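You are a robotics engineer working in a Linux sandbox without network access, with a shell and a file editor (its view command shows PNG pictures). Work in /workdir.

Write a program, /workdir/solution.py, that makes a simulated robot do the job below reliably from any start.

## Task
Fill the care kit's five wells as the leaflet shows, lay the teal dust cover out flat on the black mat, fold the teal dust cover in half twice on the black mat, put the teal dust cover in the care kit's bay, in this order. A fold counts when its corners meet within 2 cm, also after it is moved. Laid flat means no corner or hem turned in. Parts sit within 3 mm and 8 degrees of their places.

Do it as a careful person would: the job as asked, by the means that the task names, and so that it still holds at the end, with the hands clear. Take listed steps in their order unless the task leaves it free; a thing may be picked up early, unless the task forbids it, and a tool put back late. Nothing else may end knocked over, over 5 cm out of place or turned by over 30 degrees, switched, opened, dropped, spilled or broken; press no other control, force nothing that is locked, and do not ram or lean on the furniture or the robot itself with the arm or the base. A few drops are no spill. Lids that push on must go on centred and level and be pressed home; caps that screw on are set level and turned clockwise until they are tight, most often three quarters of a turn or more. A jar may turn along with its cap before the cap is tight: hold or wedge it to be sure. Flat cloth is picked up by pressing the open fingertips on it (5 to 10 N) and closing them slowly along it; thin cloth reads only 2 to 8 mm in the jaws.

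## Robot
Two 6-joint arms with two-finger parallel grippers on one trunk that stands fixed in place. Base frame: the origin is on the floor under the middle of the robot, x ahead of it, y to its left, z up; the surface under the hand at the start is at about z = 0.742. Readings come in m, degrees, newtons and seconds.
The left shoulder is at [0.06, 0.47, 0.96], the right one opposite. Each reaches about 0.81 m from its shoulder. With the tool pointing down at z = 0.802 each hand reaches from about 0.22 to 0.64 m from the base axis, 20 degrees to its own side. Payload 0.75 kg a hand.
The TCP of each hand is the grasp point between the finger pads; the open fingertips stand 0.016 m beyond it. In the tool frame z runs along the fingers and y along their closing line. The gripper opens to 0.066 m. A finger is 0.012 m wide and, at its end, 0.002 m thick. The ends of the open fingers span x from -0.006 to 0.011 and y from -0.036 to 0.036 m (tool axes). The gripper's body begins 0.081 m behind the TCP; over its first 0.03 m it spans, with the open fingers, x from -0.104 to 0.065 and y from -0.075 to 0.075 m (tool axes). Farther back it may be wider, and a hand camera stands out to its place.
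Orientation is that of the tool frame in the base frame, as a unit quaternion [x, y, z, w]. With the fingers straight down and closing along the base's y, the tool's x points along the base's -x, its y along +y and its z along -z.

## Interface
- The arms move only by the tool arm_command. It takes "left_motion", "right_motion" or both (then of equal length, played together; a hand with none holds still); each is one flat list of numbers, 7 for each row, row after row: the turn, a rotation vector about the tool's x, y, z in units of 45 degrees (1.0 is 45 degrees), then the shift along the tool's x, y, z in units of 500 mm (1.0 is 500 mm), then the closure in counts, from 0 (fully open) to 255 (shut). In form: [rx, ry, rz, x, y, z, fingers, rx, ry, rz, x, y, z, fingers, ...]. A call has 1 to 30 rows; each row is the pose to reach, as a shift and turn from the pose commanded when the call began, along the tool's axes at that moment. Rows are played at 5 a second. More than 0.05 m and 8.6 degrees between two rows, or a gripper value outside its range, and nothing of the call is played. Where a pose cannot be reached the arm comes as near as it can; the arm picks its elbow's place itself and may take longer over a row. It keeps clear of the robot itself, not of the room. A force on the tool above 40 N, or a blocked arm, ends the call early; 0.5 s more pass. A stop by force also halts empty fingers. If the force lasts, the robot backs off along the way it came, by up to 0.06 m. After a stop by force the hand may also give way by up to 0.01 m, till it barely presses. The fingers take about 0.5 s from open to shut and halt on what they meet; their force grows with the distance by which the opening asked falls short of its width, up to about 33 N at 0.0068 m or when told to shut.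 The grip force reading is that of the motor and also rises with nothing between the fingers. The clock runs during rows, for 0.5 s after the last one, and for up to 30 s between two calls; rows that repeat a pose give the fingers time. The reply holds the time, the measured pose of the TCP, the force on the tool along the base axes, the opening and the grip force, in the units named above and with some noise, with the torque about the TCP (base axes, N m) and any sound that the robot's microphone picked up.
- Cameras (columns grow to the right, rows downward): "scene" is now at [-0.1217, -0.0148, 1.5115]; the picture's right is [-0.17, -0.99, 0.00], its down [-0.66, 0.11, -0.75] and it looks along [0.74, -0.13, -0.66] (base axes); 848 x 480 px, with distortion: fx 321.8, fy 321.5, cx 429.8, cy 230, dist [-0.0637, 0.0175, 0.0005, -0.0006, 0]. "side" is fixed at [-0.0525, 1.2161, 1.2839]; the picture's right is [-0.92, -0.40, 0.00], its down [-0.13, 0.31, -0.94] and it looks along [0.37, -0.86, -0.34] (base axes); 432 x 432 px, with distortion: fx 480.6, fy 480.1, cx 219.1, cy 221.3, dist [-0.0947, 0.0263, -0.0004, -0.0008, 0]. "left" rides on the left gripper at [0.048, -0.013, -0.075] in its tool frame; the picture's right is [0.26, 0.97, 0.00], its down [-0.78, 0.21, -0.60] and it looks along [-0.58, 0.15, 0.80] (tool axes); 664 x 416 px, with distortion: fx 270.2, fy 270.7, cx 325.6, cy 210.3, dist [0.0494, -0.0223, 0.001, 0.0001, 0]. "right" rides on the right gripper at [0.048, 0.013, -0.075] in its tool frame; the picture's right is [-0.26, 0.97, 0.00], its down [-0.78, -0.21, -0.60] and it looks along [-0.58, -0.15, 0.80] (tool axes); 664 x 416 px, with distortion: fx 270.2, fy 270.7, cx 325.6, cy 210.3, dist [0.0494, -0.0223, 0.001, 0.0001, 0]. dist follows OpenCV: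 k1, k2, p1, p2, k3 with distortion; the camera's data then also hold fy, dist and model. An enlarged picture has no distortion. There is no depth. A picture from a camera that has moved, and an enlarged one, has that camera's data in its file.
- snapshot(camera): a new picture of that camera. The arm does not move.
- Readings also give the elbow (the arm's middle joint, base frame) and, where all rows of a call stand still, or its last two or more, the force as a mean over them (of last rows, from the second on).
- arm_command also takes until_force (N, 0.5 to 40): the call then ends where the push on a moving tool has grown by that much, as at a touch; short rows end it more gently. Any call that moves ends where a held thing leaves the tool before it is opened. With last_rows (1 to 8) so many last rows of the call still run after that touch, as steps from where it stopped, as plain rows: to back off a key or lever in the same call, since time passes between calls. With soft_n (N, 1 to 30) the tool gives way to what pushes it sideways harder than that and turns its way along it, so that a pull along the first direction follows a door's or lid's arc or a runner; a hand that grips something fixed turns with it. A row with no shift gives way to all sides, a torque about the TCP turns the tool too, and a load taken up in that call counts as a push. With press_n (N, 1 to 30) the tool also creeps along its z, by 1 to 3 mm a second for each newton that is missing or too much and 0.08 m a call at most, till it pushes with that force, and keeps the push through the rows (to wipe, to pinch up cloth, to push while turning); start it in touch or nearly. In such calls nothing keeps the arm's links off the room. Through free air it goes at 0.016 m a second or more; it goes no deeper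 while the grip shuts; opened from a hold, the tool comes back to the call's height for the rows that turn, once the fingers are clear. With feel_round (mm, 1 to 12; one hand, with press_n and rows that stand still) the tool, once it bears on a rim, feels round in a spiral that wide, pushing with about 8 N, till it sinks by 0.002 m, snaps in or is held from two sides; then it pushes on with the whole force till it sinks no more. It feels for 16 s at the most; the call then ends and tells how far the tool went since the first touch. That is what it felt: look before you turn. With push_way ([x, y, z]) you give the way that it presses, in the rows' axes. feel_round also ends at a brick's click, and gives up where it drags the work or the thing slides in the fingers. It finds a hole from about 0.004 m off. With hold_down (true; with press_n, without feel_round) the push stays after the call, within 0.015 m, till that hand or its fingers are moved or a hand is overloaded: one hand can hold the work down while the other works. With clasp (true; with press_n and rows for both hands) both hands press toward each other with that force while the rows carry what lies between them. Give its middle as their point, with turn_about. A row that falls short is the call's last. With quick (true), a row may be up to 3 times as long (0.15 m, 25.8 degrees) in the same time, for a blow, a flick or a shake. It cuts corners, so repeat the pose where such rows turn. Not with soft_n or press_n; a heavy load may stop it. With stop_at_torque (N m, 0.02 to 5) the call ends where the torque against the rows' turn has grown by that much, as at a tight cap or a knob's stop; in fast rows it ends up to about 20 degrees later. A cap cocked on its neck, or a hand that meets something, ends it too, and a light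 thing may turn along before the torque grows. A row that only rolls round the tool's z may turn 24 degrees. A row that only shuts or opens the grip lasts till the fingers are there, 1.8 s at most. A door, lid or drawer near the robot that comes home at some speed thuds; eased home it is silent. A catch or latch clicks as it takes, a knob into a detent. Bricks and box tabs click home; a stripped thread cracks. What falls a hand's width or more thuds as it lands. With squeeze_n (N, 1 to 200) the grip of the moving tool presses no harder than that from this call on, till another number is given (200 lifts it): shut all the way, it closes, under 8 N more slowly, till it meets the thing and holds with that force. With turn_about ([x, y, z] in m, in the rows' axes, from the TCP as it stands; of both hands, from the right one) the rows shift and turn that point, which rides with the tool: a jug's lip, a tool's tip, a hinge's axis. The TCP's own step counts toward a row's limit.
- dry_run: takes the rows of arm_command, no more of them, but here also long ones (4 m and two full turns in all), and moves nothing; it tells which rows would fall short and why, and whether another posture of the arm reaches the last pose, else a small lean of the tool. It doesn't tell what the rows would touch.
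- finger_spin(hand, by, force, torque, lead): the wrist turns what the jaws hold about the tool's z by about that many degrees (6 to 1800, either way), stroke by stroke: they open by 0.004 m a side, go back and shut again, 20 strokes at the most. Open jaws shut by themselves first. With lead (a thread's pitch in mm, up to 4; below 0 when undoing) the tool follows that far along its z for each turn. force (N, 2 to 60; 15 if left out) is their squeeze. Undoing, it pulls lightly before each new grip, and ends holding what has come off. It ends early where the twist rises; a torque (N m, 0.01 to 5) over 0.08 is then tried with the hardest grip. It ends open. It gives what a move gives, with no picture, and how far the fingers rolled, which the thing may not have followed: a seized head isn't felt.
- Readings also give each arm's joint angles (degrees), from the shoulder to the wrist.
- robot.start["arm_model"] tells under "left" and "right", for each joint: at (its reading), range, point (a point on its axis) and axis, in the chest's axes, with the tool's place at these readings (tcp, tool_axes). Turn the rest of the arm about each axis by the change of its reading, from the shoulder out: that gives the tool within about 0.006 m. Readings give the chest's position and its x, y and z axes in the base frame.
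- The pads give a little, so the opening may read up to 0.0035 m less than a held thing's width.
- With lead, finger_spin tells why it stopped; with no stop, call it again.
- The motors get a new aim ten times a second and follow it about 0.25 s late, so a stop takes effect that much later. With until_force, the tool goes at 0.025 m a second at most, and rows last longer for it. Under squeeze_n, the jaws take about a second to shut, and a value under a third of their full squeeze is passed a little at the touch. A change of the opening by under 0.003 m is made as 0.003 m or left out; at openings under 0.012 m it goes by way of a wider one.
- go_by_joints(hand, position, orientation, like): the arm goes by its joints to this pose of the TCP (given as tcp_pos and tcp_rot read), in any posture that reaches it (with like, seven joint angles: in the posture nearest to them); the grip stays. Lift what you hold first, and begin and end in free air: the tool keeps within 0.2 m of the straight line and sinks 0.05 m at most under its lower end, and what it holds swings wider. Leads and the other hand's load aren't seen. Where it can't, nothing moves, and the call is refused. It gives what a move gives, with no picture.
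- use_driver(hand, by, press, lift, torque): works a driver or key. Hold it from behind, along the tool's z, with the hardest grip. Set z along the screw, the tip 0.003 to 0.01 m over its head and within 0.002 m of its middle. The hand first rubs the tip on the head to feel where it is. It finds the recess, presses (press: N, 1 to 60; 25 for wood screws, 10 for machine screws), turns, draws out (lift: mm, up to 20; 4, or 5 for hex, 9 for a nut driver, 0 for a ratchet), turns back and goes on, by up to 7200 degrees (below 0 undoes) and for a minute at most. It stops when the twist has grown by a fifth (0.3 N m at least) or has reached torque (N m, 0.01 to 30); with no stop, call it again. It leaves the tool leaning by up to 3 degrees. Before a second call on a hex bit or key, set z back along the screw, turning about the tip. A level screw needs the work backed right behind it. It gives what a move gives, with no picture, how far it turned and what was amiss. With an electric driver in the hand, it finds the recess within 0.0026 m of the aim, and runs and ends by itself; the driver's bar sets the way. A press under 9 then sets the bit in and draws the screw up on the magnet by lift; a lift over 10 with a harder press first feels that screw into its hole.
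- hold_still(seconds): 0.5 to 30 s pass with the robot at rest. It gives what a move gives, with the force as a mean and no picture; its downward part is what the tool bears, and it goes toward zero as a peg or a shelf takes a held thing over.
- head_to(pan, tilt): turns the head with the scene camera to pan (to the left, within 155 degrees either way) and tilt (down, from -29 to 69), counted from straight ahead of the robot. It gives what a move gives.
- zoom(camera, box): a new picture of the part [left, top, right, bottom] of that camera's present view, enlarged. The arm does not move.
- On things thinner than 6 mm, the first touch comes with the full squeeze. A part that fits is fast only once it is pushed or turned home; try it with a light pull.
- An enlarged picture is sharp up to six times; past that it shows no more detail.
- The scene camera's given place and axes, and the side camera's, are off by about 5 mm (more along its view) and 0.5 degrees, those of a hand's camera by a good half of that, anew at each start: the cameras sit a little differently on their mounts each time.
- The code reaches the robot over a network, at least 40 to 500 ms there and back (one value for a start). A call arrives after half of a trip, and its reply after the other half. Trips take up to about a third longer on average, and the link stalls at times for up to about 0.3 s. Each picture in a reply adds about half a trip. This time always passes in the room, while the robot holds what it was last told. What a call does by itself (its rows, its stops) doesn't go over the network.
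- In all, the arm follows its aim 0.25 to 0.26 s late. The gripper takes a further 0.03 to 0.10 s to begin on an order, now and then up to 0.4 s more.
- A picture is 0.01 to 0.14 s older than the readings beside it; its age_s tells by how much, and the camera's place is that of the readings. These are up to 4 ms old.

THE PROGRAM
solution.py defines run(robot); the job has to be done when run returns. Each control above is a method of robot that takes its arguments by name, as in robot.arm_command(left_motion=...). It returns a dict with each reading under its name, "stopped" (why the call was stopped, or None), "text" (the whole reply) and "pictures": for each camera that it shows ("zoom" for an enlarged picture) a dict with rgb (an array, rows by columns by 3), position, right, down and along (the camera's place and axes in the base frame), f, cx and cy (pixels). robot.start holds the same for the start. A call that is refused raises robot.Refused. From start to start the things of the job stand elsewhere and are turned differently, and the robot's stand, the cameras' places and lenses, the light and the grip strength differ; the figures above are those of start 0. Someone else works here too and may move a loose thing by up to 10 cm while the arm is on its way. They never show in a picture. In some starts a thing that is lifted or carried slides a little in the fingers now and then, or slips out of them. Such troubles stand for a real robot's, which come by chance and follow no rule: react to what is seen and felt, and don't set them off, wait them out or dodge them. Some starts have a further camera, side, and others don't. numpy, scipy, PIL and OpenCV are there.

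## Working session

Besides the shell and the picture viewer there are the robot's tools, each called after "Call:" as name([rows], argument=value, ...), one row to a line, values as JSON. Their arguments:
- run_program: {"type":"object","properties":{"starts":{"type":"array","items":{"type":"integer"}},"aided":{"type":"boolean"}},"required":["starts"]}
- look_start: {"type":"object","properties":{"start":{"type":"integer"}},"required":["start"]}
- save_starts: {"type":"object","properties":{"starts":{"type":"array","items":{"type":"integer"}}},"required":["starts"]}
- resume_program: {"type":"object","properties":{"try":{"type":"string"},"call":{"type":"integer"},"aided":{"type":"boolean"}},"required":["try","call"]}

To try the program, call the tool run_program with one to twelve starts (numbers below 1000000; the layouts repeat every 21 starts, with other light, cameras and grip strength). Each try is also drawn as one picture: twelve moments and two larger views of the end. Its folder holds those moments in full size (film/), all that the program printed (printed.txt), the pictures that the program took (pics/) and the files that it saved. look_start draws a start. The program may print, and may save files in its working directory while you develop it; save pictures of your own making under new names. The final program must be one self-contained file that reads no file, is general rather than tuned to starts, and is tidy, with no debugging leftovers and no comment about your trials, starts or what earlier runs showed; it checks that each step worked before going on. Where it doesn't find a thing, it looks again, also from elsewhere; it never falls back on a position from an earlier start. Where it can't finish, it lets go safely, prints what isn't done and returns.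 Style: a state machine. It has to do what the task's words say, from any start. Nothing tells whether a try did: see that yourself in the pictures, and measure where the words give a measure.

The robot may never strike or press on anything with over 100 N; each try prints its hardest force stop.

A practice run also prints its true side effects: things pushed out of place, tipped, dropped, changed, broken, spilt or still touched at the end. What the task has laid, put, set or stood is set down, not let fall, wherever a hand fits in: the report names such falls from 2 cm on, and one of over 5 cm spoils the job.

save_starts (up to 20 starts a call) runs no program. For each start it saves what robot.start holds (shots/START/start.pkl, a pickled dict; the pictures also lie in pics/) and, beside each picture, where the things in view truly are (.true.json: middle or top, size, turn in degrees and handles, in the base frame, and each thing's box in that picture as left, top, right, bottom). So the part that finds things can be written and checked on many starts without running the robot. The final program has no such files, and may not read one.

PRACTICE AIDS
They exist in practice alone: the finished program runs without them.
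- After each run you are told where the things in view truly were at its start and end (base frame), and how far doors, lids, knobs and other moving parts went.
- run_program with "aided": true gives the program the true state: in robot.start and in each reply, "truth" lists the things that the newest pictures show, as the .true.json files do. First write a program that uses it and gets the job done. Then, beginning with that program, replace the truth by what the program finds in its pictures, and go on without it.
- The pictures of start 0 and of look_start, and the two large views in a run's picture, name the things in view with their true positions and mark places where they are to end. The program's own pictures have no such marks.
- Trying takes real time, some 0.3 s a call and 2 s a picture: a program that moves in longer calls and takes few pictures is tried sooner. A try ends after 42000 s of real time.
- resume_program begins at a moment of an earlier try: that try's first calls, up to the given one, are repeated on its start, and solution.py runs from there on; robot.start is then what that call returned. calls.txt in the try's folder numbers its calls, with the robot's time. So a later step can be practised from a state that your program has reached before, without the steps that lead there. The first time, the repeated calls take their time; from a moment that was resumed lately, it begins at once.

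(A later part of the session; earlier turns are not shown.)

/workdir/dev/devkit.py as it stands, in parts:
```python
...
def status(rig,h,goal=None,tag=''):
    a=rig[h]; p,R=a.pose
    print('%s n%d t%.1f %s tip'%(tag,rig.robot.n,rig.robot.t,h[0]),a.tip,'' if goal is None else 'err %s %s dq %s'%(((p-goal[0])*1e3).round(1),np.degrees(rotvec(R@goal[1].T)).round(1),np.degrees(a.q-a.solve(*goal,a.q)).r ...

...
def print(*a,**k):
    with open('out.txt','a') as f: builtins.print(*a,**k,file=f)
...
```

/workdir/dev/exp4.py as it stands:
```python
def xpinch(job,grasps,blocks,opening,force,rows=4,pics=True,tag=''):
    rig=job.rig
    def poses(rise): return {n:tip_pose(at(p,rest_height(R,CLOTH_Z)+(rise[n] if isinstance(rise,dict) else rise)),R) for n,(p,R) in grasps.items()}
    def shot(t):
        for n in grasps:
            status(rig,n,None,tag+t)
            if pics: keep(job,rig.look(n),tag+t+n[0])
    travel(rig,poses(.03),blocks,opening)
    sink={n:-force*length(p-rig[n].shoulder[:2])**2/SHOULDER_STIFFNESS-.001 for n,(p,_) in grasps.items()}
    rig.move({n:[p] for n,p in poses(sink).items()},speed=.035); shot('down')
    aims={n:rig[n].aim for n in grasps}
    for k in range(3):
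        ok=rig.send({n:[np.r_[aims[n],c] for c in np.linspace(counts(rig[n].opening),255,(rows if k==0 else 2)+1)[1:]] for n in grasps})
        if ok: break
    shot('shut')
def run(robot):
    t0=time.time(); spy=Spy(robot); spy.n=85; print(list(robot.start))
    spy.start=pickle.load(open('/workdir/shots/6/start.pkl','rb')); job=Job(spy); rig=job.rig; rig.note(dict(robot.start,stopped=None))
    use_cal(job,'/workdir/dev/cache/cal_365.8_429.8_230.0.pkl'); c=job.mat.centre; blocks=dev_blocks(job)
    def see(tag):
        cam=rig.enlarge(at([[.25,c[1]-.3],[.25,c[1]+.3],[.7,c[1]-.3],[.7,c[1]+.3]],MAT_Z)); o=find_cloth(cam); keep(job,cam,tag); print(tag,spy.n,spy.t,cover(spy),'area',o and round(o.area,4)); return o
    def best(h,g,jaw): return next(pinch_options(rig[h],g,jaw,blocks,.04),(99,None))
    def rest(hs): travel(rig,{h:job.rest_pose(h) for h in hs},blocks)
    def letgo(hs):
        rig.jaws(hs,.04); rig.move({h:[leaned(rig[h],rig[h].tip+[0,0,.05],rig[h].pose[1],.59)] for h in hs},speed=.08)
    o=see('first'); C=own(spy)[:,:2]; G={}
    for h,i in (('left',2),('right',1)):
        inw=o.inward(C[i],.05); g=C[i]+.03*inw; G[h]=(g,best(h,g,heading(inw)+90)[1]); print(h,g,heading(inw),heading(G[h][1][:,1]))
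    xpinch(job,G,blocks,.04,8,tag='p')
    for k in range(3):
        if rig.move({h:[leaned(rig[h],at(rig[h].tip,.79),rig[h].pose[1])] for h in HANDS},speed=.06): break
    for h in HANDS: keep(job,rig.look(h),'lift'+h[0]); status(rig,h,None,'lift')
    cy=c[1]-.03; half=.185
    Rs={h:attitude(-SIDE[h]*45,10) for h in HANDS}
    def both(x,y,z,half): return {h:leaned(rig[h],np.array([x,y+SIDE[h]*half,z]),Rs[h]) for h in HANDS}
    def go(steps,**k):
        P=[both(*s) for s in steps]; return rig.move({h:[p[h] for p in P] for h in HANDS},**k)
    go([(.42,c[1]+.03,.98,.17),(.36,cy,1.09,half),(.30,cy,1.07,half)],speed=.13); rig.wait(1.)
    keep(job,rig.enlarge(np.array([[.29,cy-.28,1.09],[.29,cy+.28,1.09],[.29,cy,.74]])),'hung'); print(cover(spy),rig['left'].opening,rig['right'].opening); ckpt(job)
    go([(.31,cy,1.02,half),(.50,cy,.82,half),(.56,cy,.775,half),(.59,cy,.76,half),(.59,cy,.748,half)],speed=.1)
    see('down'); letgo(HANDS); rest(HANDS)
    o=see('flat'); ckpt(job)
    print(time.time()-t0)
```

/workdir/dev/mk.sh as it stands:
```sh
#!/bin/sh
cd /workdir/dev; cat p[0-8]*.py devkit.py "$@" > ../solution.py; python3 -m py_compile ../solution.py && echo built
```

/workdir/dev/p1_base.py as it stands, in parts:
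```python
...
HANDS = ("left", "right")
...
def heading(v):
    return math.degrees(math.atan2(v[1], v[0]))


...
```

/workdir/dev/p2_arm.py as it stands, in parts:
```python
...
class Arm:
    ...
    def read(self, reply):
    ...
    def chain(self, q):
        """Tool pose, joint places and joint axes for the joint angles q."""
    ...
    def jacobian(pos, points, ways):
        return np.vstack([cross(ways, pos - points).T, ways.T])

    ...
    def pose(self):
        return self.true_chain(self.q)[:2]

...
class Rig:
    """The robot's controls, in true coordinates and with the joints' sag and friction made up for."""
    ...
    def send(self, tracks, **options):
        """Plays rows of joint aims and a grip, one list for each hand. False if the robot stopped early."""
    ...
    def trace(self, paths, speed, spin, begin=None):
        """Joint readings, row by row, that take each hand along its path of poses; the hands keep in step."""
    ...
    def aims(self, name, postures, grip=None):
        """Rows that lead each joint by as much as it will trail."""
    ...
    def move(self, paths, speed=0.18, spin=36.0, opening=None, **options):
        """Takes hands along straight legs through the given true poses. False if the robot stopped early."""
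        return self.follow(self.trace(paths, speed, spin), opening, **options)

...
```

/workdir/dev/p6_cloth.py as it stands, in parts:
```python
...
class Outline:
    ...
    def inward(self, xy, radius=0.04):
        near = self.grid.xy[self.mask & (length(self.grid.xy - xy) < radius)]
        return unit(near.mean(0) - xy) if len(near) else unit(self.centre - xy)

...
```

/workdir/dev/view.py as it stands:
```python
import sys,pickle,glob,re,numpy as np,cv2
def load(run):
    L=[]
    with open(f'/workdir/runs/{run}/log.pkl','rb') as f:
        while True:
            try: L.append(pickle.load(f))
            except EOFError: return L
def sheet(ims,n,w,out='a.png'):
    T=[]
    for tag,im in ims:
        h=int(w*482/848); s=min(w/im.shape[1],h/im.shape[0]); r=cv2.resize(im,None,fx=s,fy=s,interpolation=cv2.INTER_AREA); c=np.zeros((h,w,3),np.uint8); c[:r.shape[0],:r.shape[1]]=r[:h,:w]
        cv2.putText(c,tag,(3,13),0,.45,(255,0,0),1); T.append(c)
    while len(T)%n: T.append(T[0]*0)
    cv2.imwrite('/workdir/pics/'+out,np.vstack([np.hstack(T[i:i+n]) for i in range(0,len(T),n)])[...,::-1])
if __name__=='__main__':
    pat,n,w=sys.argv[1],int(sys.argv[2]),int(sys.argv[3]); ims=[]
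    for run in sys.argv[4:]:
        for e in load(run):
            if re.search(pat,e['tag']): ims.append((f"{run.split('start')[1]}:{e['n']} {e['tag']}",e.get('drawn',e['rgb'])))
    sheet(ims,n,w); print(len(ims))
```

Call:
resume_program(try="006_start6", call=85, aided=true)

```text
start 6: the program crashed; ended at 157 s after 5 calls; force stops 0; side effects: none; picture: runs/007_start6/film.png
truly, at the start (base frame, m): small grease tub middle [0.476, 0.448, 0.764], turned -158.0 degrees; oil dropper bottle middle [0.375, 0.445, 0.789], turned -63.0 degrees; spare tap tube middle [0.349, 0.532, 0.784], turned -112.0 degrees; push grease gun middle [0.523, 0.556, 0.789], turned 86.0 degrees; fuse vial middle [0.319, 0.467, 0.768], turned -177.0 degrees; teal dust cover middle [0.497, 0.111, 0.766], its own corners [[0.535, 0.154, 0.743], [0.608, 0.08, 0.745], [0.532, 0.127, 0.809], [0.351, 0.154, 0.743]], 18% lying open; black mat top [0.48, 0.12, 0.742], turned -90.0 degrees; care kit's bay top [0.515, -0.275, 0.744], turned -90.0 degrees; care kit case middle [0.482, -0.275, 0.757], turned -90.0 degrees
truly, at the end (base frame, m): small grease tub middle [0.476, 0.448, 0.764], turned -158.0 degrees; oil dropper bottle middle [0.375, 0.445, 0.789], turned -63.0 degrees; spare tap tube middle [0.349, 0.532, 0.784], turned -112.0 degrees; push grease gun middle [0.523, 0.556, 0.789], turned 86.0 degrees; fuse vial middle [0.319, 0.467, 0.768], turned -177.0 degrees; teal dust cover middle [0.498, 0.124, 0.75], its own corners [[0.608, -0.118, 0.75], [0.353, 0.03, 0.756], [0.604, 0.367, 0.758], [0.348, 0.22, 0.745]], 50% lying open; black mat top [0.48, 0.12, 0.742], turned -90.0 degrees; care kit's bay top [0.515, -0.275, 0.744], turned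 -90.0 degrees
Traceback (most recent call last):
  File "solution.py", line 1022, in run
    xpinch(job,G,blocks,.04,8,tag='p')
    ~~~~~~^^^^^^^^^^^^^^^^^^^^^^^^^^^^
  File "solution.py", line 1001, in xpinch
    travel(rig,poses(.03),blocks,opening)
    ~~~~~~^^^^^^^^^^^^^^^^^^^^^^^^^^^^^^^
  File "solution.py", line 744, in travel
    rig.move({name: [lifted(arm, arm.pose, floor)]})
    ~~~~~~~~^^^^^^^^^^^^^^^^^^^^^^^^^^^^^^^^^^^^^^^^
  File "solution.py", line 418, in move
    return self.follow(self.trace(paths, speed, spin), opening, **options)
           ~~~~~~~~~~~^^^^^^^^^^^^^^^^^^^^^^^^^^^^^^^^^^^^^^^^^^^^^^^^^^^^
  File "solution.py", line 422, in follow
    return self.send({name: self.aims(name, track, grip) for name, track in postures.items()}, **options)
           ~~~~~~~~~^^^^^^^^^^^^^^^^^^^^^^^^^^^^^^^^^^^^^^^^^^^^^^^^^^^^^^^^^^^^^^^^^^^^^^^^^^^^^^^^^^^^^
  File "solution.py", line 373, in send
    self.note(self.robot.arm_command(**motions, **options))
              ~~~~~~~~~~~~~~~~~~~~~~^^^^^^^^^^^^^^^^^^^^^^
  File "solution.py", line 929, in g
    s.n+=1; r=f(**kw)
              ~^^^^^^
Refused: row 1 steps farther than a row can; nothing moved
```

```bash
cd /workdir/dev; sed -i 's/^    use_cal(job,\x27/    for h in HANDS: rig[h].aim=rig[h].q.copy()\n    use_cal(job,\x27/' exp4.py; ./mk.sh exp4.py
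```

```text
built
```

Call:
resume_program(try="006_start6", call=85, aided=true)

```text
start 6: the program ran to its end; ended at 208 s after 30 calls; force stops 0; side effects: none; picture: runs/008_start6/film.png
truly, at the start (base frame, m): small grease tub middle [0.476, 0.448, 0.764], turned -158.0 degrees; oil dropper bottle middle [0.375, 0.445, 0.789], turned -63.0 degrees; spare tap tube middle [0.349, 0.532, 0.784], turned -112.0 degrees; push grease gun middle [0.523, 0.556, 0.789], turned 86.0 degrees; fuse vial middle [0.319, 0.467, 0.768], turned -177.0 degrees; teal dust cover middle [0.497, 0.111, 0.766], its own corners [[0.535, 0.154, 0.743], [0.608, 0.08, 0.745], [0.532, 0.127, 0.809], [0.351, 0.154, 0.743]], 18% lying open; black mat top [0.48, 0.12, 0.742], turned -90.0 degrees; care kit's bay top [0.515, -0.275, 0.744], turned -90.0 degrees; care kit case middle [0.482, -0.275, 0.757], turned -90.0 degrees
truly, at the end (base frame, m): small grease tub middle [0.476, 0.448, 0.764], turned -158.0 degrees; oil dropper bottle middle [0.375, 0.445, 0.789], turned -63.0 degrees; spare tap tube middle [0.349, 0.532, 0.784], turned -112.0 degrees; push grease gun middle [0.523, 0.556, 0.789], turned 86.0 degrees; fuse vial middle [0.319, 0.467, 0.768], turned -177.0 degrees; teal dust cover middle [0.452, 0.207, 0.756], its own corners [[0.578, 0.054, 0.743], [0.317, 0.144, 0.756], [0.64, 0.266, 0.75], [0.41, 0.303, 0.744]], 34% lying open; black mat top [0.48, 0.12, 0.742], turned -90.0 degrees; care kit's bay top [0.515, -0.275, 0.744], turned -90.0 degrees
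```

```bash
cd /workdir; cat runs/008_start6/out.txt; python3 dev/view.py '.' 3 640 008_start6
```

```text
['stopped', 'text', 't', 'left_tcp_pos', 'left_tcp_rot', 'left_wrist_force', 'left_torque', 'left_width', 'left_gripper_force', 'left_joint angles', 'left_elbow', 'right_tcp_pos', 'right_tcp_rot', 'right_wrist_force', 'right_torque', 'right_width', 'right_gripper_force', 'right_joint angles', 'right_elbow', 'chest position', 'chest axes', 'head pan, tilt', '2.75 times; it has an f, cx and cy of its own', 'truth', 'pictures', 'arm_model']
first 87 153.2 open 0.50 top 0.780 corners [[0.608, -0.118, 0.75], [0.353, 0.03, 0.756], [0.604, 0.367, 0.758], [0.348, 0.22, 0.745]] area 0.0704
left [0.6063 0.3371] -85.69275130538898 6.334349344569564
right [0.3828 0.0332] 6.1433915187431305 97.32353644114642
pdown n93 t167.5 l tip [0.6094 0.3364 0.7431]  F [-20.1   4.1  15.6] w 0.0404
pdown n94 t167.5 r tip [0.3842 0.0357 0.7461]  F [-15.5 -26.7  16.4] w 0.0404
pshut n96 t175.2 l tip [0.6112 0.335  0.7426]  F [-17.3   3.5  10.6] w 0.0031
pshut n97 t175.2 r tip [0.3896 0.0366 0.7459]  F [-3.1 -7.6 13.6] w 0.0
   [stopped] 99 stopped in row 5 (right hand): the held thing left the tool; the commanded pose is now the measured one
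lift n101 t179.7 l tip [0.6162 0.3339 0.803 ]  F [ 0.8 -0.5 -8.2] w 0.0028
lift n102 t179.7 r tip [0.3908 0.0406 0.8058]  F [-2.2 -3.1 -7.7] w 0.0
open 0.23 top 1.085 corners [[0.577, 0.054, 0.744], [0.317, 0.144, 0.756], [0.296, 0.284, 1.084], [0.377, 0.317, 0.815]] 0.0028 0.0
down 107 193.0 open 0.34 top 0.810 corners [[0.578, 0.054, 0.743], [0.317, 0.144, 0.756], [0.596, 0.284, 0.771], [0.41, 0.303, 0.744]] area 0.0445
flat 115 207.5 open 0.34 top 0.809 corners [[0.578, 0.054, 0.743], [0.317, 0.144, 0.756], [0.64, 0.266, 0.75], [0.41, 0.303, 0.744]] area 0.0439
288.666054725647
10
```

View /workdir/pics/a.png

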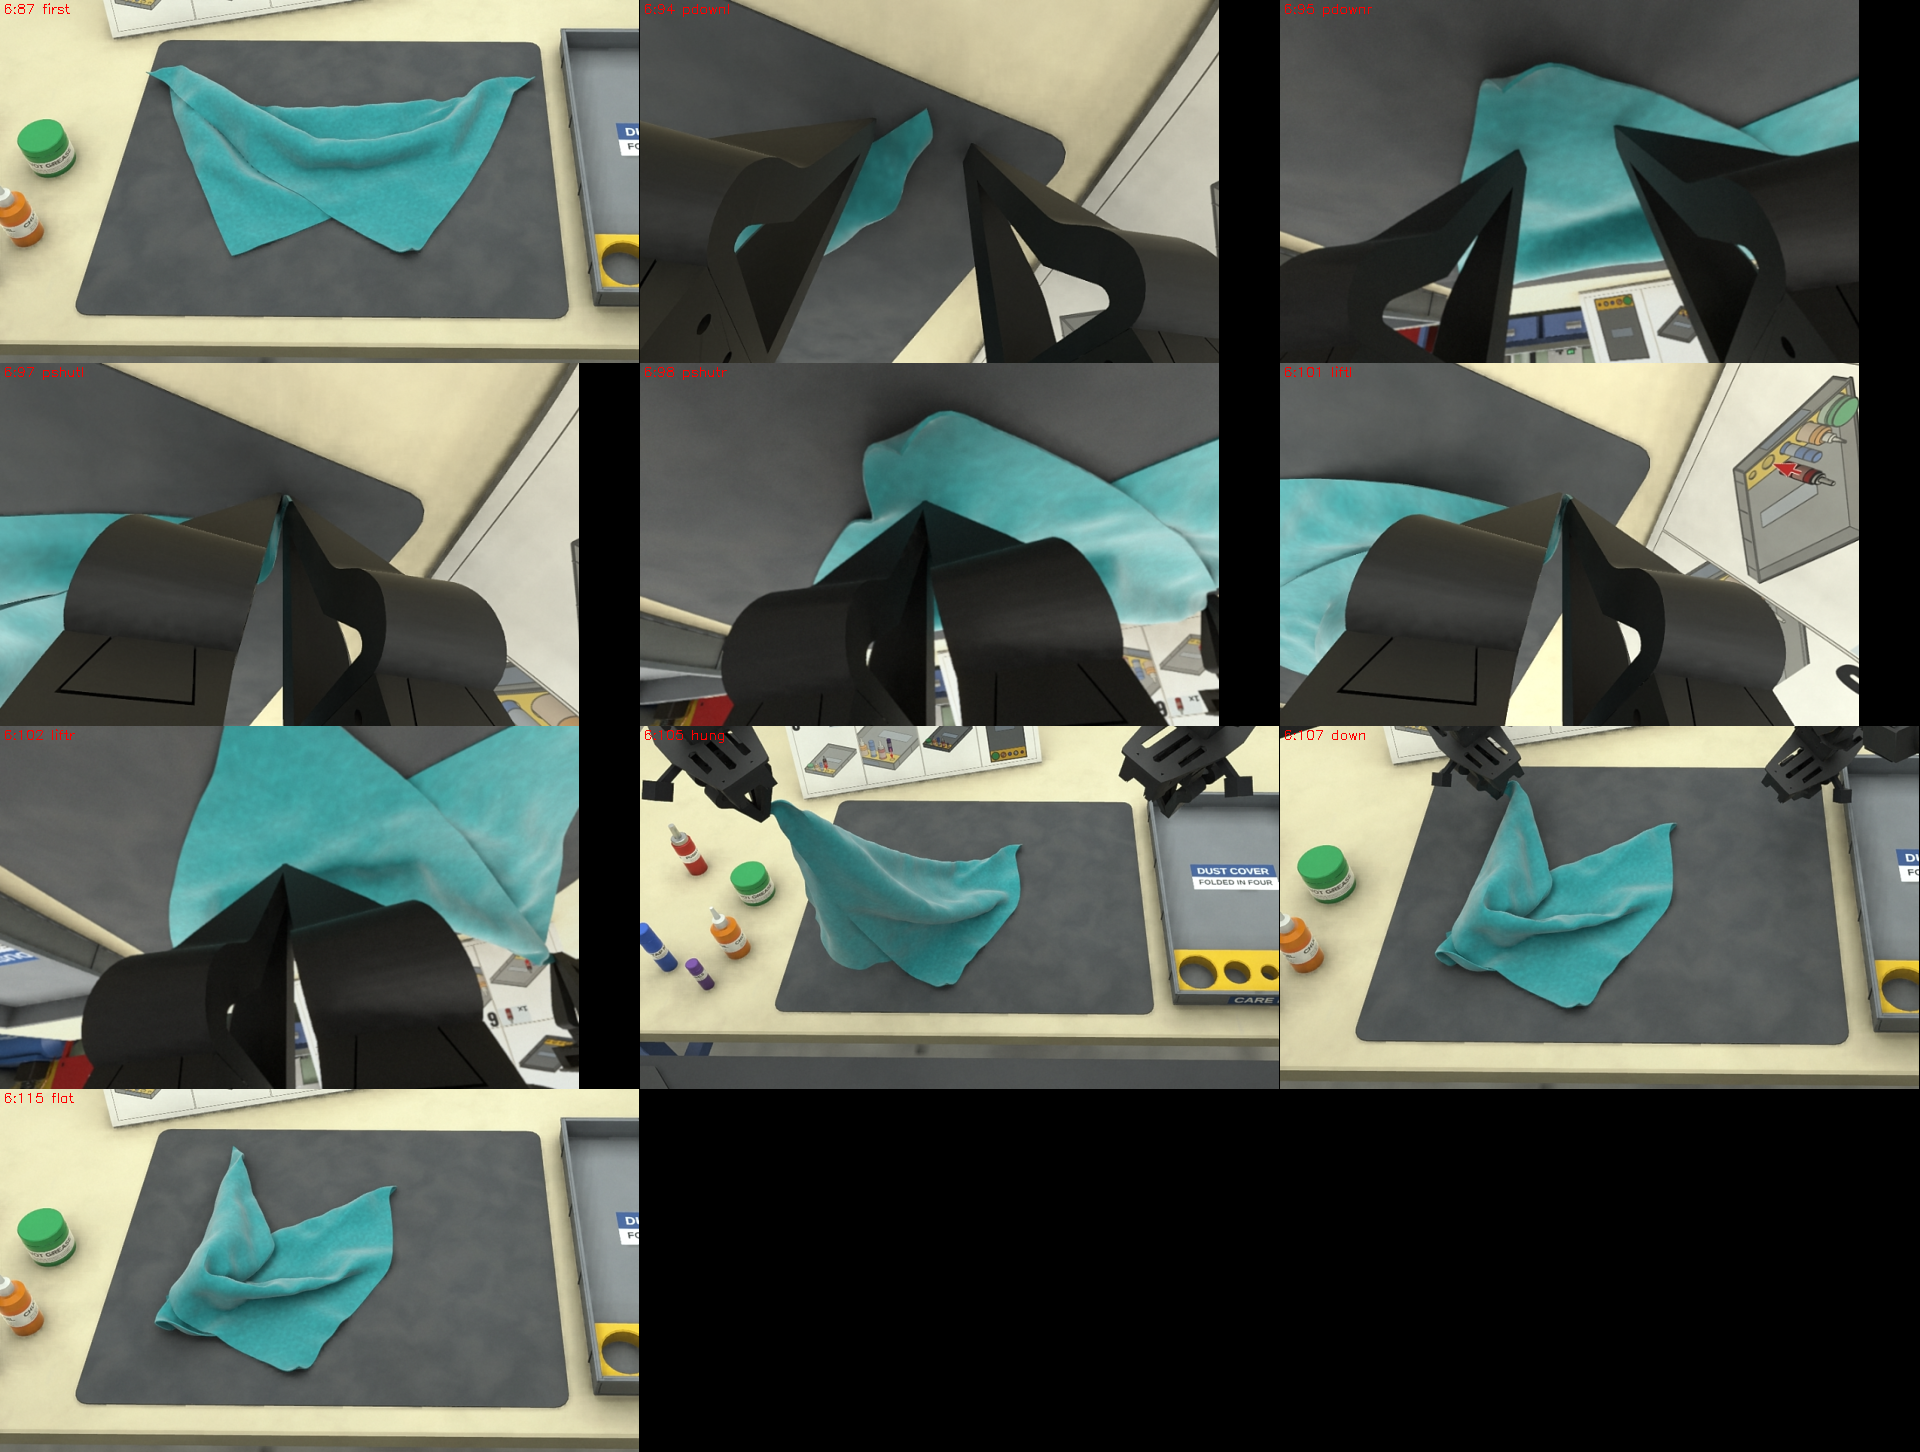

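```bash
cd /workdir/dev; cat > t.py <<'E'
import sys; sys.path.insert(0,'.')
from view import load
import numpy as np, cv2
np.set_printoptions(precision=4,suppress=True,linewidth=200)
L=load('008_start6')
for e in L:
    if e['tag'][0]=='p' or e['tag'][:4]=='lift':
        h='left' if e['tag'][-1]=='l' else 'right'
        p,R,w=e['poses'][h]
        print(e['tag'],'bank deg',np.degrees(R[2,1]).round(2),'tilt',np.degrees(np.arcsin(R[2,0])).round(2),'tips',p+R@[.003,w/2,.016],p+R@[.003,-w/2,.016], [t['own_corners'] for t in e['truth'] if 'cover' in t['name']])
ims=[e['rgb'] for e in L if e['tag'] in('pdownr','pshutr')]
cv2.imwrite('/workdir/pics/a.png',np.hstack([cv2.resize(i[40:330,150:560],None,fx=2.2,fy=2.2,interpolation=cv2.INTER_CUBIC) for i in ims])[...,::-1])
E
python3 t.py; grep pinched ../runs/006_*/out.txt
```

```text
pdownl bank deg 0.49 tilt -0.15 tips [0.6294 0.3386 0.7433] [0.5893 0.3342 0.7429] [[[0.608, -0.118, 0.75], [0.353, 0.03, 0.756], [0.61, 0.363, 0.745], [0.348, 0.22, 0.745]]]
pdownr bank deg 0.45 tilt -20.37 tips [0.3816 0.0557 0.7462] [0.3867 0.0156 0.7459] [[[0.608, -0.118, 0.75], [0.353, 0.03, 0.756], [0.61, 0.363, 0.745], [0.348, 0.22, 0.745]]]
pshutl bank deg 0.89 tilt -0.29 tips [0.6127 0.3351 0.7427] [0.6097 0.3348 0.7426] [[[0.605, -0.12, 0.75], [0.358, 0.041, 0.759], [0.616, 0.355, 0.755], [0.353, 0.224, 0.745]]]
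pshutr bank deg 0.77 tilt -21.24 tips [0.3896 0.0366 0.7459] [0.3896 0.0366 0.7459] [[[0.605, -0.12, 0.75], [0.358, 0.041, 0.759], [0.616, 0.355, 0.755], [0.353, 0.224, 0.745]]]
liftl bank deg 2.21 tilt -0.66 tips [0.6176 0.334  0.803 ] [0.6148 0.3337 0.8029] [[[0.605, -0.12, 0.75], [0.355, 0.05, 0.757], [0.621, 0.355, 0.814], [0.368, 0.232, 0.745]]]
liftr bank deg 2.09 tilt -21.71 tips [0.3908 0.0406 0.8058] [0.3908 0.0406 0.8058] [[[0.605, -0.12, 0.75], [0.355, 0.05, 0.757], [0.621, 0.355, 0.815], [0.368, 0.232, 0.745]]]
../runs/006_start0/out.txt:pinched n52 t72.7 l tip [0.3872 0.0173 0.7425]  F [-4.7  5.9 12.1] w 0.0046
../runs/006_start0/out.txt:pinched n62 t101.1 r tip [0.4156 0.0961 0.7456]  F [ -7.7 -16.   11.3] w 0.005
../runs/006_start0/out.txt:pinched n75 t138.2 l tip [0.4776 0.0329 0.744 ]  F [ 5.9 -5.5 10.4] w 0.0084
../runs/006_start1/out.txt:pinched n52 t76.3 l tip [0.3728 0.0168 0.7427]  F [-3.6  5.6 12. ] w 0.0065
../runs/006_start1/out.txt:pinched n61 t103.0 r tip [ 0.4053 -0.0226  0.7444]  F [ -8.9 -12.7  12.1] w 0.0074
../runs/006_start1/out.txt:pinched n76 t137.2 l tip [0.4632 0.0689 0.7426]  F [-2.7  3.  11.5] w 0.0
../runs/006_start12/out.txt:pinched n52 t87.3 r tip [ 0.3513 -0.1702  0.7429]  F [-8.7 -8.9 16.2] w 0.0
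../runs/006_start12/out.txt:pinched n62 t119.1 l tip [ 0.4905 -0.11    0.7497]  F [-10.7  11.7  11.7] w 0.0064
../runs/006_start12/out.txt:pinched n77 t156.8 r tip [0.4604 0.0173 0.7458]  F [-17.8 -19.5  10.5] w 0.0021
../runs/006_start2/out.txt:pinched n52 t76.7 r tip [ 0.3393 -0.0986  0.7432]  F [ -9.1 -14.   11.2] w 0.0
../runs/006_start2/out.txt:pinched n62 t107.4 l tip [ 0.3366 -0.1009  0.7455]  F [-0.3  4.9 10.1] w 0.0
../runs/006_start2/out.txt:pinched n77 t148.0 r tip [ 0.3664 -0.1503  0.7436]  F [-6.5 -7.  14.2] w 0.007
../runs/006_start3/out.txt:pinched n52 t66.7 r tip [ 0.3255 -0.1518  0.7435]  F [3.7 5.9 3.2] w 0.0074
../runs/006_start3/out.txt:pinched n62 t93.6 l tip [ 0.3831 -0.1387  0.7456]  F [-4.7  8.8  9.4] w 0.0
../runs/006_start3/out.txt:pinched n77 t131.3 r tip [ 0.3583 -0.2137  0.7438]  F [-0.2 -4.4 16. ] w 0.0076
../runs/006_start5/out.txt:pinched n52 t68.0 r tip [ 0.3826 -0.0911  0.7428]  F [-4.5 -5.5 12.6] w 0.0
../runs/006_start5/out.txt:pinched n61 t96.2 l tip [ 0.5206 -0.0247  0.7467]  F [-10.8  11.4   9.4] w 0.0063
../runs/006_start5/out.txt:pinched n74 t126.4 r tip [0.4984 0.0496 0.7453]  F [-12.4 -10.1  11.3] w 0.0018
../runs/006_start6/out.txt:pinched n52 t73.9 l tip [0.363  0.1024 0.7443]  F [-5.6  5.  11.7] w 0.0012
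../runs/006_start6/out.txt:pinched n61 t97.7 r tip [0.4163 0.0582 0.747 ]  F [-16.4 -18.7  12.5] w 0.0021
../runs/006_start6/out.txt:pinched n74 t129.1 l tip [0.4022 0.1561 0.7436]  F [ 2.7 -2.5  2.2] w 0.0152
../runs/006_start9/out.txt:pinched n52 t76.4 l tip [0.3743 0.1778 0.7433]  F [ 2.3 -2.5  3.7] w 0.0144
../runs/006_start9/out.txt:pinched n62 t103.2 r tip [0.4009 0.1281 0.7476]  F [-11.  -20.4  11.2] w 0.0022
../runs/006_start9/out.txt:pinched n77 t138.9 l tip [0.4601 0.0296 0.7434]  F [-13.1  17.9  10.3] w 0.0025
```

```bash
cd /workdir/dev; cat >> devkit.py <<'E'
_send=Rig.send
def _logged_send(self,tracks,**o):
    ok=_send(self,tracks,**o)
    with open('joints.pkl','ab') as f:
        pickle.dump(dict(n=self.robot.n,ok=ok,moved=list(tracks),**{h:(self[h].aim.copy(),self[h].q.copy(),self[h].force,np.array(self.robot.last[h+'_torque']),self[h].adrift,self[h].jacobian(*[self[h].chain(self[h].q)[i] for i in (0,2,3)]),self[h].load(*[self[h].chain(self[h].q)[i] for i in (0,2,3)])) for h in HANDS}),f)
    return ok
Rig.send=_logged_send
def variant(tag):
    for k in range(100):
        try: os.mkdir('/workdir/dev/cache/var_%s_%d'%(tag,k)); return k
        except FileExistsError: pass
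def lean(rig,h): R=rig[h].pose[1]; return 'bank %.2f tilt %.2f'%(np.degrees(np.arcsin(R[2,1])),np.degrees(np.arcsin(R[2,0])))
E
sed -i "s/'F',a.force,'w',a.opening)/'F',a.force,'w',a.opening,lean(rig,h))/" devkit.py
python3 - <<'E'
s=open('exp4.py').read()
s=s.replace('''    rig.move({n:[p] for n,p in poses(sink).items()},speed=.035); shot('down')
''','''    post=rig.trace({n:[p] for n,p in poses(0).items()},.035,36); tracks={}
    for n in grasps:
        a=rig[n]; tracks[n]=rig.aims(n,post[n]); pos,_,pts,ways=a.chain(post[n][-1]); tau=a.jacobian(pos,pts,ways)[2]*-force
        tracks[n].append(tracks[n][-1]+np.r_[tau/np.array([340,340,340,100,100,100]),0])
    rig.send(tracks); shot('down')
''')
s=s.replace('''        inw=o.inward(C[i],.05); g=C[i]+.03*inw; G[h]=(g,best(h,g,heading(inw)+90)[1]); print(h,g,heading(inw),heading(G[h][1][:,1]))
    xpinch(job,G,blocks,.04,8,tag='p')
''','''        inw=o.inward(C[i],.05); g=C[i]+(.03 if h=='left' else inset)*inw; G[h]=(g,best(h,g,heading(inw)+90)[1]); print(h,g,heading(inw),heading(G[h][1][:,1]))
    xpinch(job,G,blocks,w,F,tag='p')
''')
s=s.replace("    o=see('first');","    V=variant('e4'); w,inset,F=[(.06,.02,5),(.06,.042,8),(.05,.014,5)][V]; print('variant',V,w,inset,F,time.time())\n    o=see('first');")
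s=s.replace("    cy=c[1]-.03;","    if min(rig[h].opening for h in HANDS)<.0005: return\n    cy=c[1]-.03;")
open('exp4.py','w').write(s)
E
./mk.sh exp4.py
```

```text
built
```

Call:
resume_program(try="006_start6", call=85, aided=true)

```text
start 6: the program ran to its end; ended at 176 s after 17 calls; force stops 0; side effects: kit cover is still touched; picture: runs/009_start6/film.png
truly, at the start (base frame, m): small grease tub middle [0.476, 0.448, 0.764], turned -158.0 degrees; oil dropper bottle middle [0.375, 0.445, 0.789], turned -63.0 degrees; spare tap tube middle [0.349, 0.532, 0.784], turned -112.0 degrees; push grease gun middle [0.523, 0.556, 0.789], turned 86.0 degrees; fuse vial middle [0.319, 0.467, 0.768], turned -177.0 degrees; teal dust cover middle [0.497, 0.111, 0.766], its own corners [[0.535, 0.154, 0.743], [0.608, 0.08, 0.745], [0.532, 0.127, 0.809], [0.351, 0.154, 0.743]], 18% lying open; black mat top [0.48, 0.12, 0.742], turned -90.0 degrees; care kit's bay top [0.515, -0.275, 0.744], turned -90.0 degrees; care kit case middle [0.482, -0.275, 0.757], turned -90.0 degrees
truly, at the end (base frame, m): small grease tub middle [0.476, 0.448, 0.764], turned -158.0 degrees; oil dropper bottle middle [0.375, 0.445, 0.789], turned -63.0 degrees; spare tap tube middle [0.349, 0.532, 0.784], turned -112.0 degrees; push grease gun middle [0.523, 0.556, 0.789], turned 86.0 degrees; fuse vial middle [0.319, 0.467, 0.768], turned -177.0 degrees; teal dust cover middle [0.498, 0.121, 0.754], its own corners [[0.604, -0.122, 0.749], [0.353, 0.028, 0.755], [0.616, 0.346, 0.813], [0.352, 0.222, 0.745]], 50% lying open; black mat top [0.48, 0.12, 0.742], turned -90.0 degrees; care kit's bay top [0.515, -0.275, 0.744], turned -90.0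 degrees; care kit leaflet middle [0.824, 0.252, 0.873], turned -76.0 degrees; care kit case middle [0.482, -0.275, 0.757], turned -90.0 degrees
```

Call:
resume_program(try="006_start6", call=85, aided=true)

```text
start 6: the program ran to its end; ended at 205 s after 30 calls; force stops 0; side effects: none; picture: runs/010_start6/film.png
truly, at the start (base frame, m): small grease tub middle [0.476, 0.448, 0.764], turned -158.0 degrees; oil dropper bottle middle [0.375, 0.445, 0.789], turned -63.0 degrees; spare tap tube middle [0.349, 0.532, 0.784], turned -112.0 degrees; push grease gun middle [0.523, 0.556, 0.789], turned 86.0 degrees; fuse vial middle [0.319, 0.467, 0.768], turned -177.0 degrees; teal dust cover middle [0.497, 0.111, 0.766], its own corners [[0.535, 0.154, 0.743], [0.608, 0.08, 0.745], [0.532, 0.127, 0.809], [0.351, 0.154, 0.743]], 18% lying open; black mat top [0.48, 0.12, 0.742], turned -90.0 degrees; care kit's bay top [0.515, -0.275, 0.744], turned -90.0 degrees; care kit case middle [0.482, -0.275, 0.757], turned -90.0 degrees
truly, at the end (base frame, m): small grease tub middle [0.476, 0.448, 0.764], turned -158.0 degrees; oil dropper bottle middle [0.375, 0.445, 0.789], turned -63.0 degrees; spare tap tube middle [0.349, 0.532, 0.784], turned -112.0 degrees; push grease gun middle [0.523, 0.556, 0.789], turned 86.0 degrees; fuse vial middle [0.319, 0.467, 0.768], turned -177.0 degrees; teal dust cover middle [0.505, 0.06, 0.748], its own corners [[0.392, -0.154, 0.768], [0.67, -0.105, 0.753], [0.648, 0.271, 0.758], [0.337, 0.253, 0.745]], 83% lying open; black mat top [0.48, 0.12, 0.742], turned -90.0 degrees; care kit's bay top [0.515, -0.275, 0.744], turned -90.0 degrees
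```

```bash
cd /workdir; cat runs/009_start6/out.txt runs/010_start6/out.txt | cut -c1-200; python3 dev/view.py 'r$|hung|down$|flat' 3 640 009_start6 010_start6
```

```text
['stopped', 'text', 't', 'left_tcp_pos', 'left_tcp_rot', 'left_wrist_force', 'left_torque', 'left_width', 'left_gripper_force', 'left_joint angles', 'left_elbow', 'right_tcp_pos', 'right_tcp_rot', 'ri
variant 0 0.06 0.02 5 1798740433.9641163
first 87 153.2 open 0.50 top 0.780 corners [[0.608, -0.118, 0.75], [0.353, 0.03, 0.756], [0.604, 0.367, 0.758], [0.348, 0.22, 0.745]] area 0.0704
left [0.6063 0.3371] -85.69275130538898 6.334349344569564
right [0.3729 0.0321] 6.1433915187431305 108.07796404411877
pdown n93 t167.2 l tip [0.6071 0.3373 0.7418]  F [22.9 -4.5 11.1] w 0.0597 bank 0.03 tilt -0.09
pdown n94 t167.2 r tip [0.3739 0.0336 0.7452]  F [ -6.3 -11.4   8.5] w 0.0601 bank 0.34 tilt -10.17
   [stopped] 96 stopped in row 3 (right hand): the held thing left the tool; the commanded pose is now the measured one
pshut n97 t172.1 l tip [0.6065 0.3371 0.7421]  F [20.2 -4.   1.4] w 0.0012 bank 0.01 tilt -0.10
pshut n98 t172.1 r tip [0.3738 0.0346 0.7454]  F [ 7.8 13.4  1.7] w 0.0 bank 0.48 tilt -10.17
lift n101 t174.7 l tip [0.6111 0.3359 0.8038]  F [-1.2  1.  -8.2] w 0.0012 bank 1.42 tilt -0.48
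lift n102 t174.7 r tip [0.3758 0.0379 0.8049]  F [-1.5 -3.8 -9.1] w 0.0 bank 1.47 tilt -11.22
['stopped', 'text', 't', 'left_tcp_pos', 'left_tcp_rot', 'left_wrist_force', 'left_torque', 'left_width', 'left_gripper_force', 'left_joint angles', 'left_elbow', 'right_tcp_pos', 'right_tcp_rot', 'ri
variant 1 0.06 0.042 8 1798740628.0816998
first 87 153.2 open 0.50 top 0.780 corners [[0.608, -0.118, 0.75], [0.353, 0.03, 0.756], [0.604, 0.367, 0.758], [0.348, 0.22, 0.745]] area 0.0704
left [0.6063 0.3371] -85.69275130538898 6.334349344569564
right [0.3948 0.0345] 6.1433915187431305 96.43886352087307
pdown n93 t167.5 l tip [0.6067 0.3376 0.7416]  F [ 7.9 -2.3 11.6] w 0.0595 bank -0.05 tilt 0.03
pdown n94 t167.5 r tip [0.3961 0.0364 0.7461]  F [ 8.  16.6  9.8] w 0.0602 bank 0.20 tilt -20.29
   [stopped] 96 stopped in row 1 (right hand): the held thing left the tool; the commanded pose is now the measured one
pshut n97 t175.6 l tip [0.6067 0.337  0.742 ]  F [ 0.4 -1.   2. ] w 0.0017 bank -0.08 tilt -0.16
pshut n98 t175.6 r tip [0.3965 0.0371 0.7462]  F [3.3 5.7 1.1] w 0.0024 bank 0.47 tilt -20.47
lift n101 t178.1 l tip [0.6101 0.3344 0.8026]  F [-3.3  0.4 -8.2] w 0.0017 bank 0.99 tilt -0.53
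lift n102 t178.1 r tip [0.3988 0.042  0.8061]  F [-1.8 -3.4 -8.5] w 0.0022 bank 1.83 tilt -21.30
open 0.13 top 1.088 corners [[0.287, -0.098, 0.828], [0.283, -0.138, 1.071], [0.299, 0.276, 1.088], [0.294, 0.248, 0.799]] 0.0016 0.0023
down 107 191.1 open 0.73 top 0.780 corners [[0.392, -0.154, 0.768], [0.587, -0.134, 0.756], [0.597, 0.277, 0.774], [0.337, 0.253, 0.745]] area 0.105
flat 115 204.7 open 0.83 top 0.785 corners [[0.392, -0.154, 0.768], [0.67, -0.105, 0.753], [0.648, 0.271, 0.758], [0.337, 0.253, 0.745]] area 0.1173
327.0804030895233
9
```

View /workdir/pics/a.png

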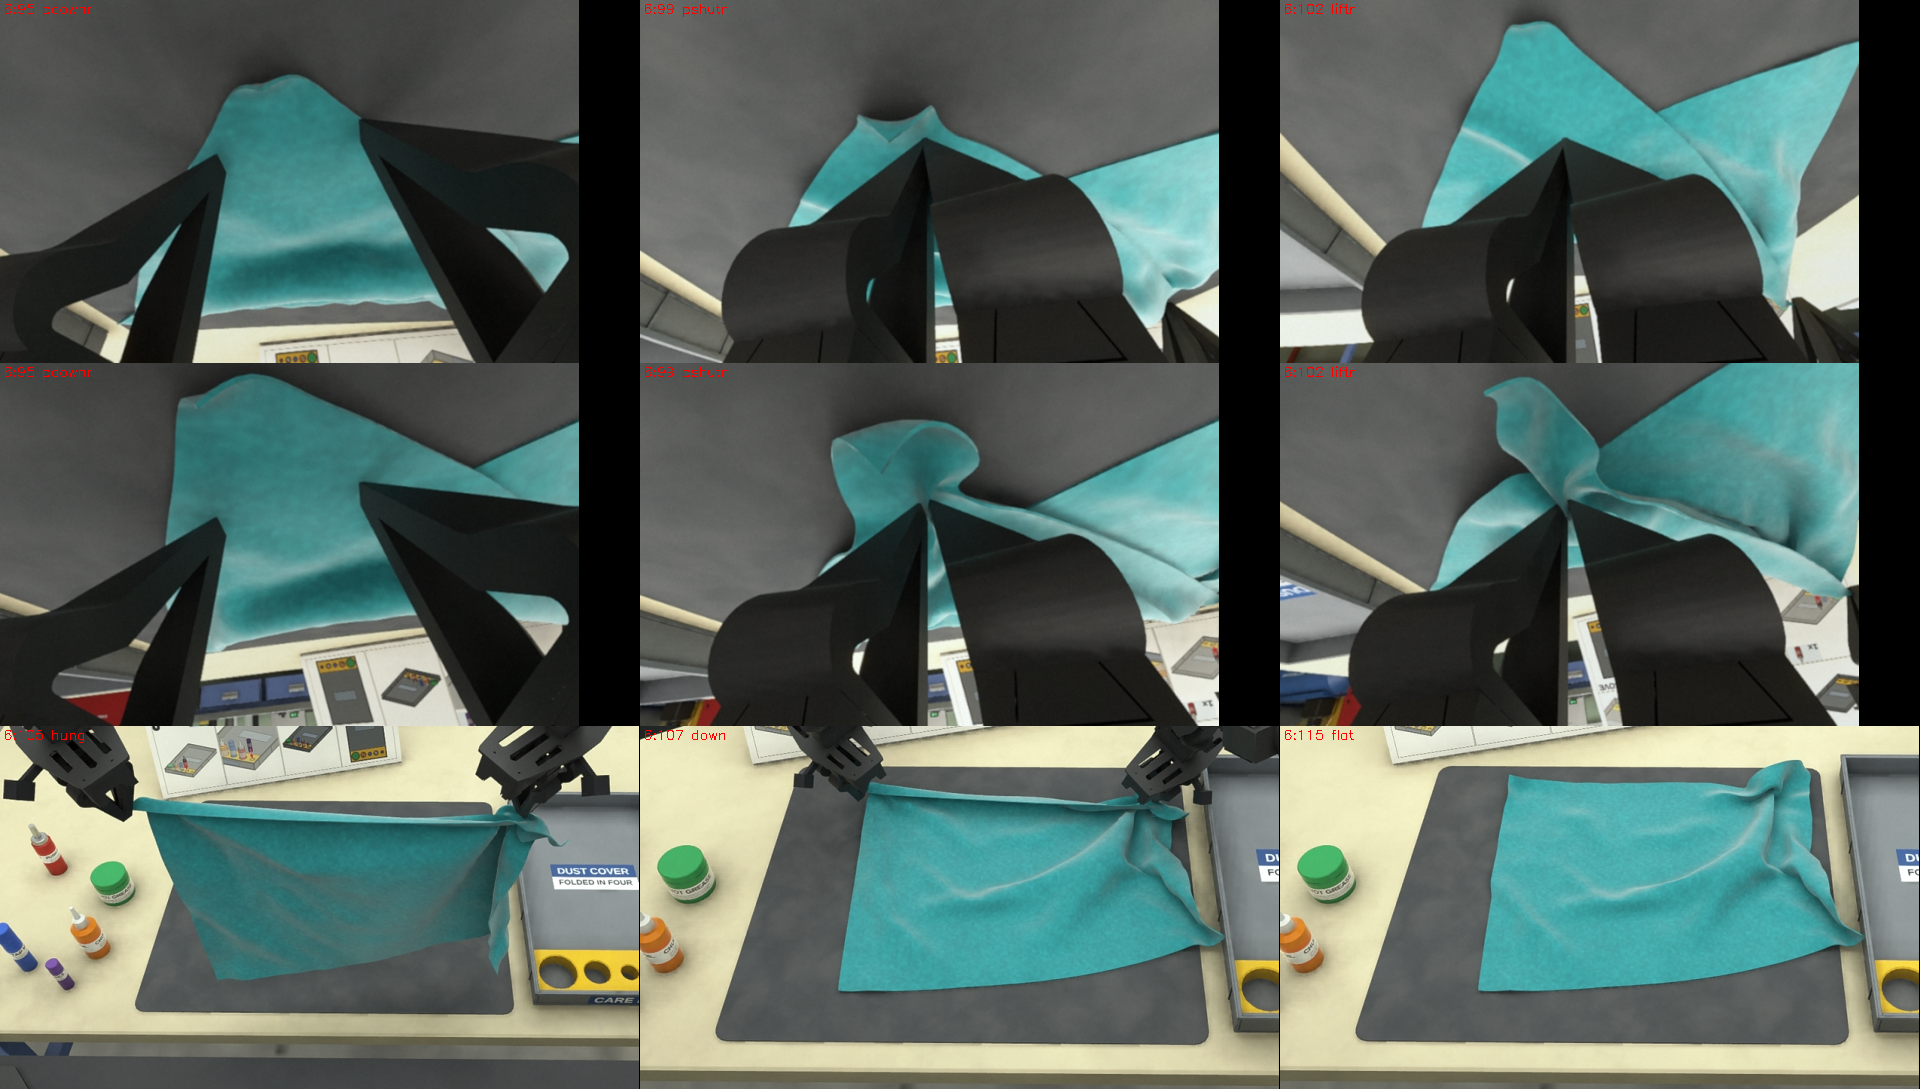

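```bash
cd /workdir/dev; cat > t.py <<'E'
import pickle,sys,numpy as np
np.set_printoptions(precision=2,suppress=True,linewidth=200)
def jl(run):
    L=[]
    with open(f'/workdir/runs/{run}/joints.pkl','rb') as f:
        while True:
            try: L.append(pickle.load(f))
            except EOFError: return L
if __name__=='__main__':
  for h in ('left','right'):
    for e in jl(sys.argv[1]):
        aim,q,F,T,ad,J,load=e[h]
        print(h[0],e['n'],int(e['ok']),int(ad),'aim-q',np.degrees(aim-q),'tau',J.T@np.r_[F,T],'load',load[1:3], 'q',np.degrees(q).round())
E
python3 t.py 010_start6
```

```text
l 88 1 1 aim-q [ 0.23 -0.23 -0.44 -0.08  0.02  0.2 ] tau [ 0.59  1.15 -1.08  0.32 -1.76  0.02] load [3.55 3.83] q [-32. -14. 105.   0.  88.  -2.]
l 90 1 0 aim-q [ 0.   -0.64 -0.38  0.    0.    0.  ] tau [-0.17 -0.14 -1.29 -0.16 -0.58 -0.  ] load [3.55 3.83] q [-32. -14. 105.   0.  88.  -2.]
l 92 1 0 aim-q [ 0.06 -0.58  0.11  0.01  0.17  0.02] tau [ 0.15 -4.05 -3.38  0.14 -1.1   0.05] load [9.33 3.62] q [ 13.  54.  55.   0.  69. -71.]
l 93 1 0 aim-q [ 0.08  0.05  0.56  0.01 -0.29  0.02] tau [ 0.28 -8.08 -5.69  0.07 -1.54  0.01] load [9.38 3.54] q [ 13.  57.  55.   0.  67. -71.]
l 96 0 1 aim-q [0. 0. 0. 0. 0. 0.] tau [ 0.71 -0.96 -0.16  0.18  0.27 -0.04] load [9.38 3.54] q [ 13.  57.  55.   0.  67. -71.]
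l 97 1 1 aim-q [ 0.1   0.1   0.54 -0.19 -0.28  0.02] tau [ 0.49 -1.35 -0.85  0.11 -0.23  0.01] load [9.38 3.54] q [ 13.  57.  55.   1.  67. -71.]
l 100 1 1 aim-q [-0.18 -1.89 -0.38 -0.01 -0.12  0.04] tau [0.14 4.81 3.03 0.13 0.39 0.06] load [9.3  3.71] q [ 13.  52.  54.   0.  72. -71.]
l 103 1 1 aim-q [-0.72 -0.34  0.31  0.29 -0.   -0.23] tau [ 0.49 -0.06 -4.89  0.3  -2.96 -0.09] load [3.41 3.99] q [ 39. -17. 102.   1.  82.  -7.]
l 106 1 1 aim-q [-0.37  1.15 -0.99  0.38 -0.01 -0.27] tau [ 0.85  2.11  6.47 -0.08  4.54 -0.05] load [9.04 3.58] q [ 19.  49.  67.   6.  52. -30.]
l 108 1 1 aim-q [-0.19  0.77 -0.24  0.28 -0.14 -0.07] tau [ 0.16  2.7   7.12 -0.3   4.47 -0.04] load [9.08 3.59] q [ 18.  50.  67.   6.  52. -30.]
l 109 1 1 aim-q [ 0.01 -1.92 -0.03 -0.09 -0.19  0.42] tau [0.53 5.36 3.68 0.05 0.76 0.  ] load [8.98 3.81] q [ 18.  44.  64.   5.  58. -29.]
l 110 1 1 aim-q [-0.07 -1.36 -1.21 -0.06  0.83  0.26] tau [-0.17  4.84  3.31 -0.11  0.63 -0.03] load [8.81 4.01] q [ 18.  39.  58.   5.  69. -28.]
l 112 1 0 aim-q [-0.01 -1.5  -0.32  0.2  -0.15 -0.1 ] tau [-0.32  1.36  0.91 -0.06  0.27  0.02] load [8.8  4.01] q [ 18.  39.  58.   5.  69. -28.]
l 114 1 0 aim-q [-0.31 -1.47  0.04  0.21  0.45 -0.13] tau [ 0.42 -0.22 -3.85  0.3  -2.64 -0.03] load [3.61 3.83] q [-32. -13. 105.   0.  87.  -2.]
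r 88 1 1 aim-q [ 0.02  0.04 -0.09  0.01 -0.02 -0.  ] tau [ 0.29  0.15 -3.32  0.06 -2.14 -0.03] load [3.6  3.81] q [-26. -13. 105.  -3.  88.  -1.]
r 90 1 1 aim-q [-0.02 -0.28 -0.36  0.09 -0.17 -0.5 ] tau [ 0.23  0.59 -2.35  0.08 -1.71  0.02] load [3.56 3.81] q [-26. -14. 105.  -3.  88.  -0.]
r 92 1 0 aim-q [ 0.14 -0.52  0.09 -0.2  -0.09  0.18] tau [ 0.61 -3.56 -2.44 -0.12 -0.59  0.03] load [9.72 3.83] q [ 63.  59.  48. -20.  61.  59.]
r 93 1 0 aim-q [ 0.09  0.2   0.27  0.14 -0.11  0.4 ] tau [ 1.28 -8.97 -7.76 -0.86 -3.19 -0.08] load [9.77 3.78] q [ 63.  62.  48. -21.  59.  60.]
r 96 0 1 aim-q [0. 0. 0. 0. 0. 0.] tau [ 0.73 -1.14 -1.35  0.1  -0.77 -0.  ] load [9.77 3.78] q [ 63.  62.  48. -21.  59.  61.]
r 97 1 1 aim-q [0.08 0.24 0.17 0.23 0.22 0.1 ] tau [ 0.18 -1.89 -2.16 -0.21 -1.21  0.01] load [9.78 3.79] q [ 63.  62.  48. -21.  58.  61.]
r 100 1 1 aim-q [-0.   -1.87 -0.28  0.12  0.08 -0.24] tau [-0.1   5.52  3.57  0.46  0.77 -0.03] load [9.72 3.93] q [ 63.  56.  47. -20.  63.  59.]
r 103 1 1 aim-q [ 0.02 -0.85  0.19 -0.33  0.12  0.13] tau [ 0.73 -0.37 -6.32  0.28 -4.89  0.  ] load [6.24 3.95] q [58. 10. 71. -4. 87. 10.]
r 106 1 1 aim-q [-0.15  0.48 -0.05 -1.01 -0.63  0.35] tau [ 0.88  3.16  7.32  0.07  6.2  -0.01] load [10.07  4.02] q [ 35.  64.  41.   2.  53. -15.]
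r 108 1 1 aim-q [ 0.03  0.38  0.04 -1.    0.06  0.65] tau [-0.14 -2.66 -2.21 -0.04 -0.93  0.02] load [10.08  4.03] q [ 35.  64.  41.   2.  53. -16.]
r 109 1 1 aim-q [-0.01 -1.71 -0.73 -0.78  0.47  0.27] tau [ 0.06  3.15 -0.33  0.06 -2.02  0.02] load [10.02  4.15] q [ 35.  58.  39.   2.  58. -15.]
r 110 1 1 aim-q [-0.   -1.62 -0.75 -0.78  0.41  0.27] tau [-0.06  2.37 -0.8   0.01 -2.17 -0.  ] load [10.02  4.15] q [ 35.  58.  39.   2.  58. -15.]
r 112 1 1 aim-q [ 0.01 -1.49 -1.28 -0.69  0.34  0.2 ] tau [0.09 6.16 4.15 0.   1.38 0.  ] load [9.83 4.22] q [ 35.  52.  35.   2.  64. -15.]
r 114 1 0 aim-q [-0.42 -1.76  0.48  0.14  0.1  -0.47] tau [ 0.25 -0.51 -3.87 -0.01 -2.47  0.03] load [3.6  3.82] q [-26. -13. 105.  -2.  88.   0.]
```

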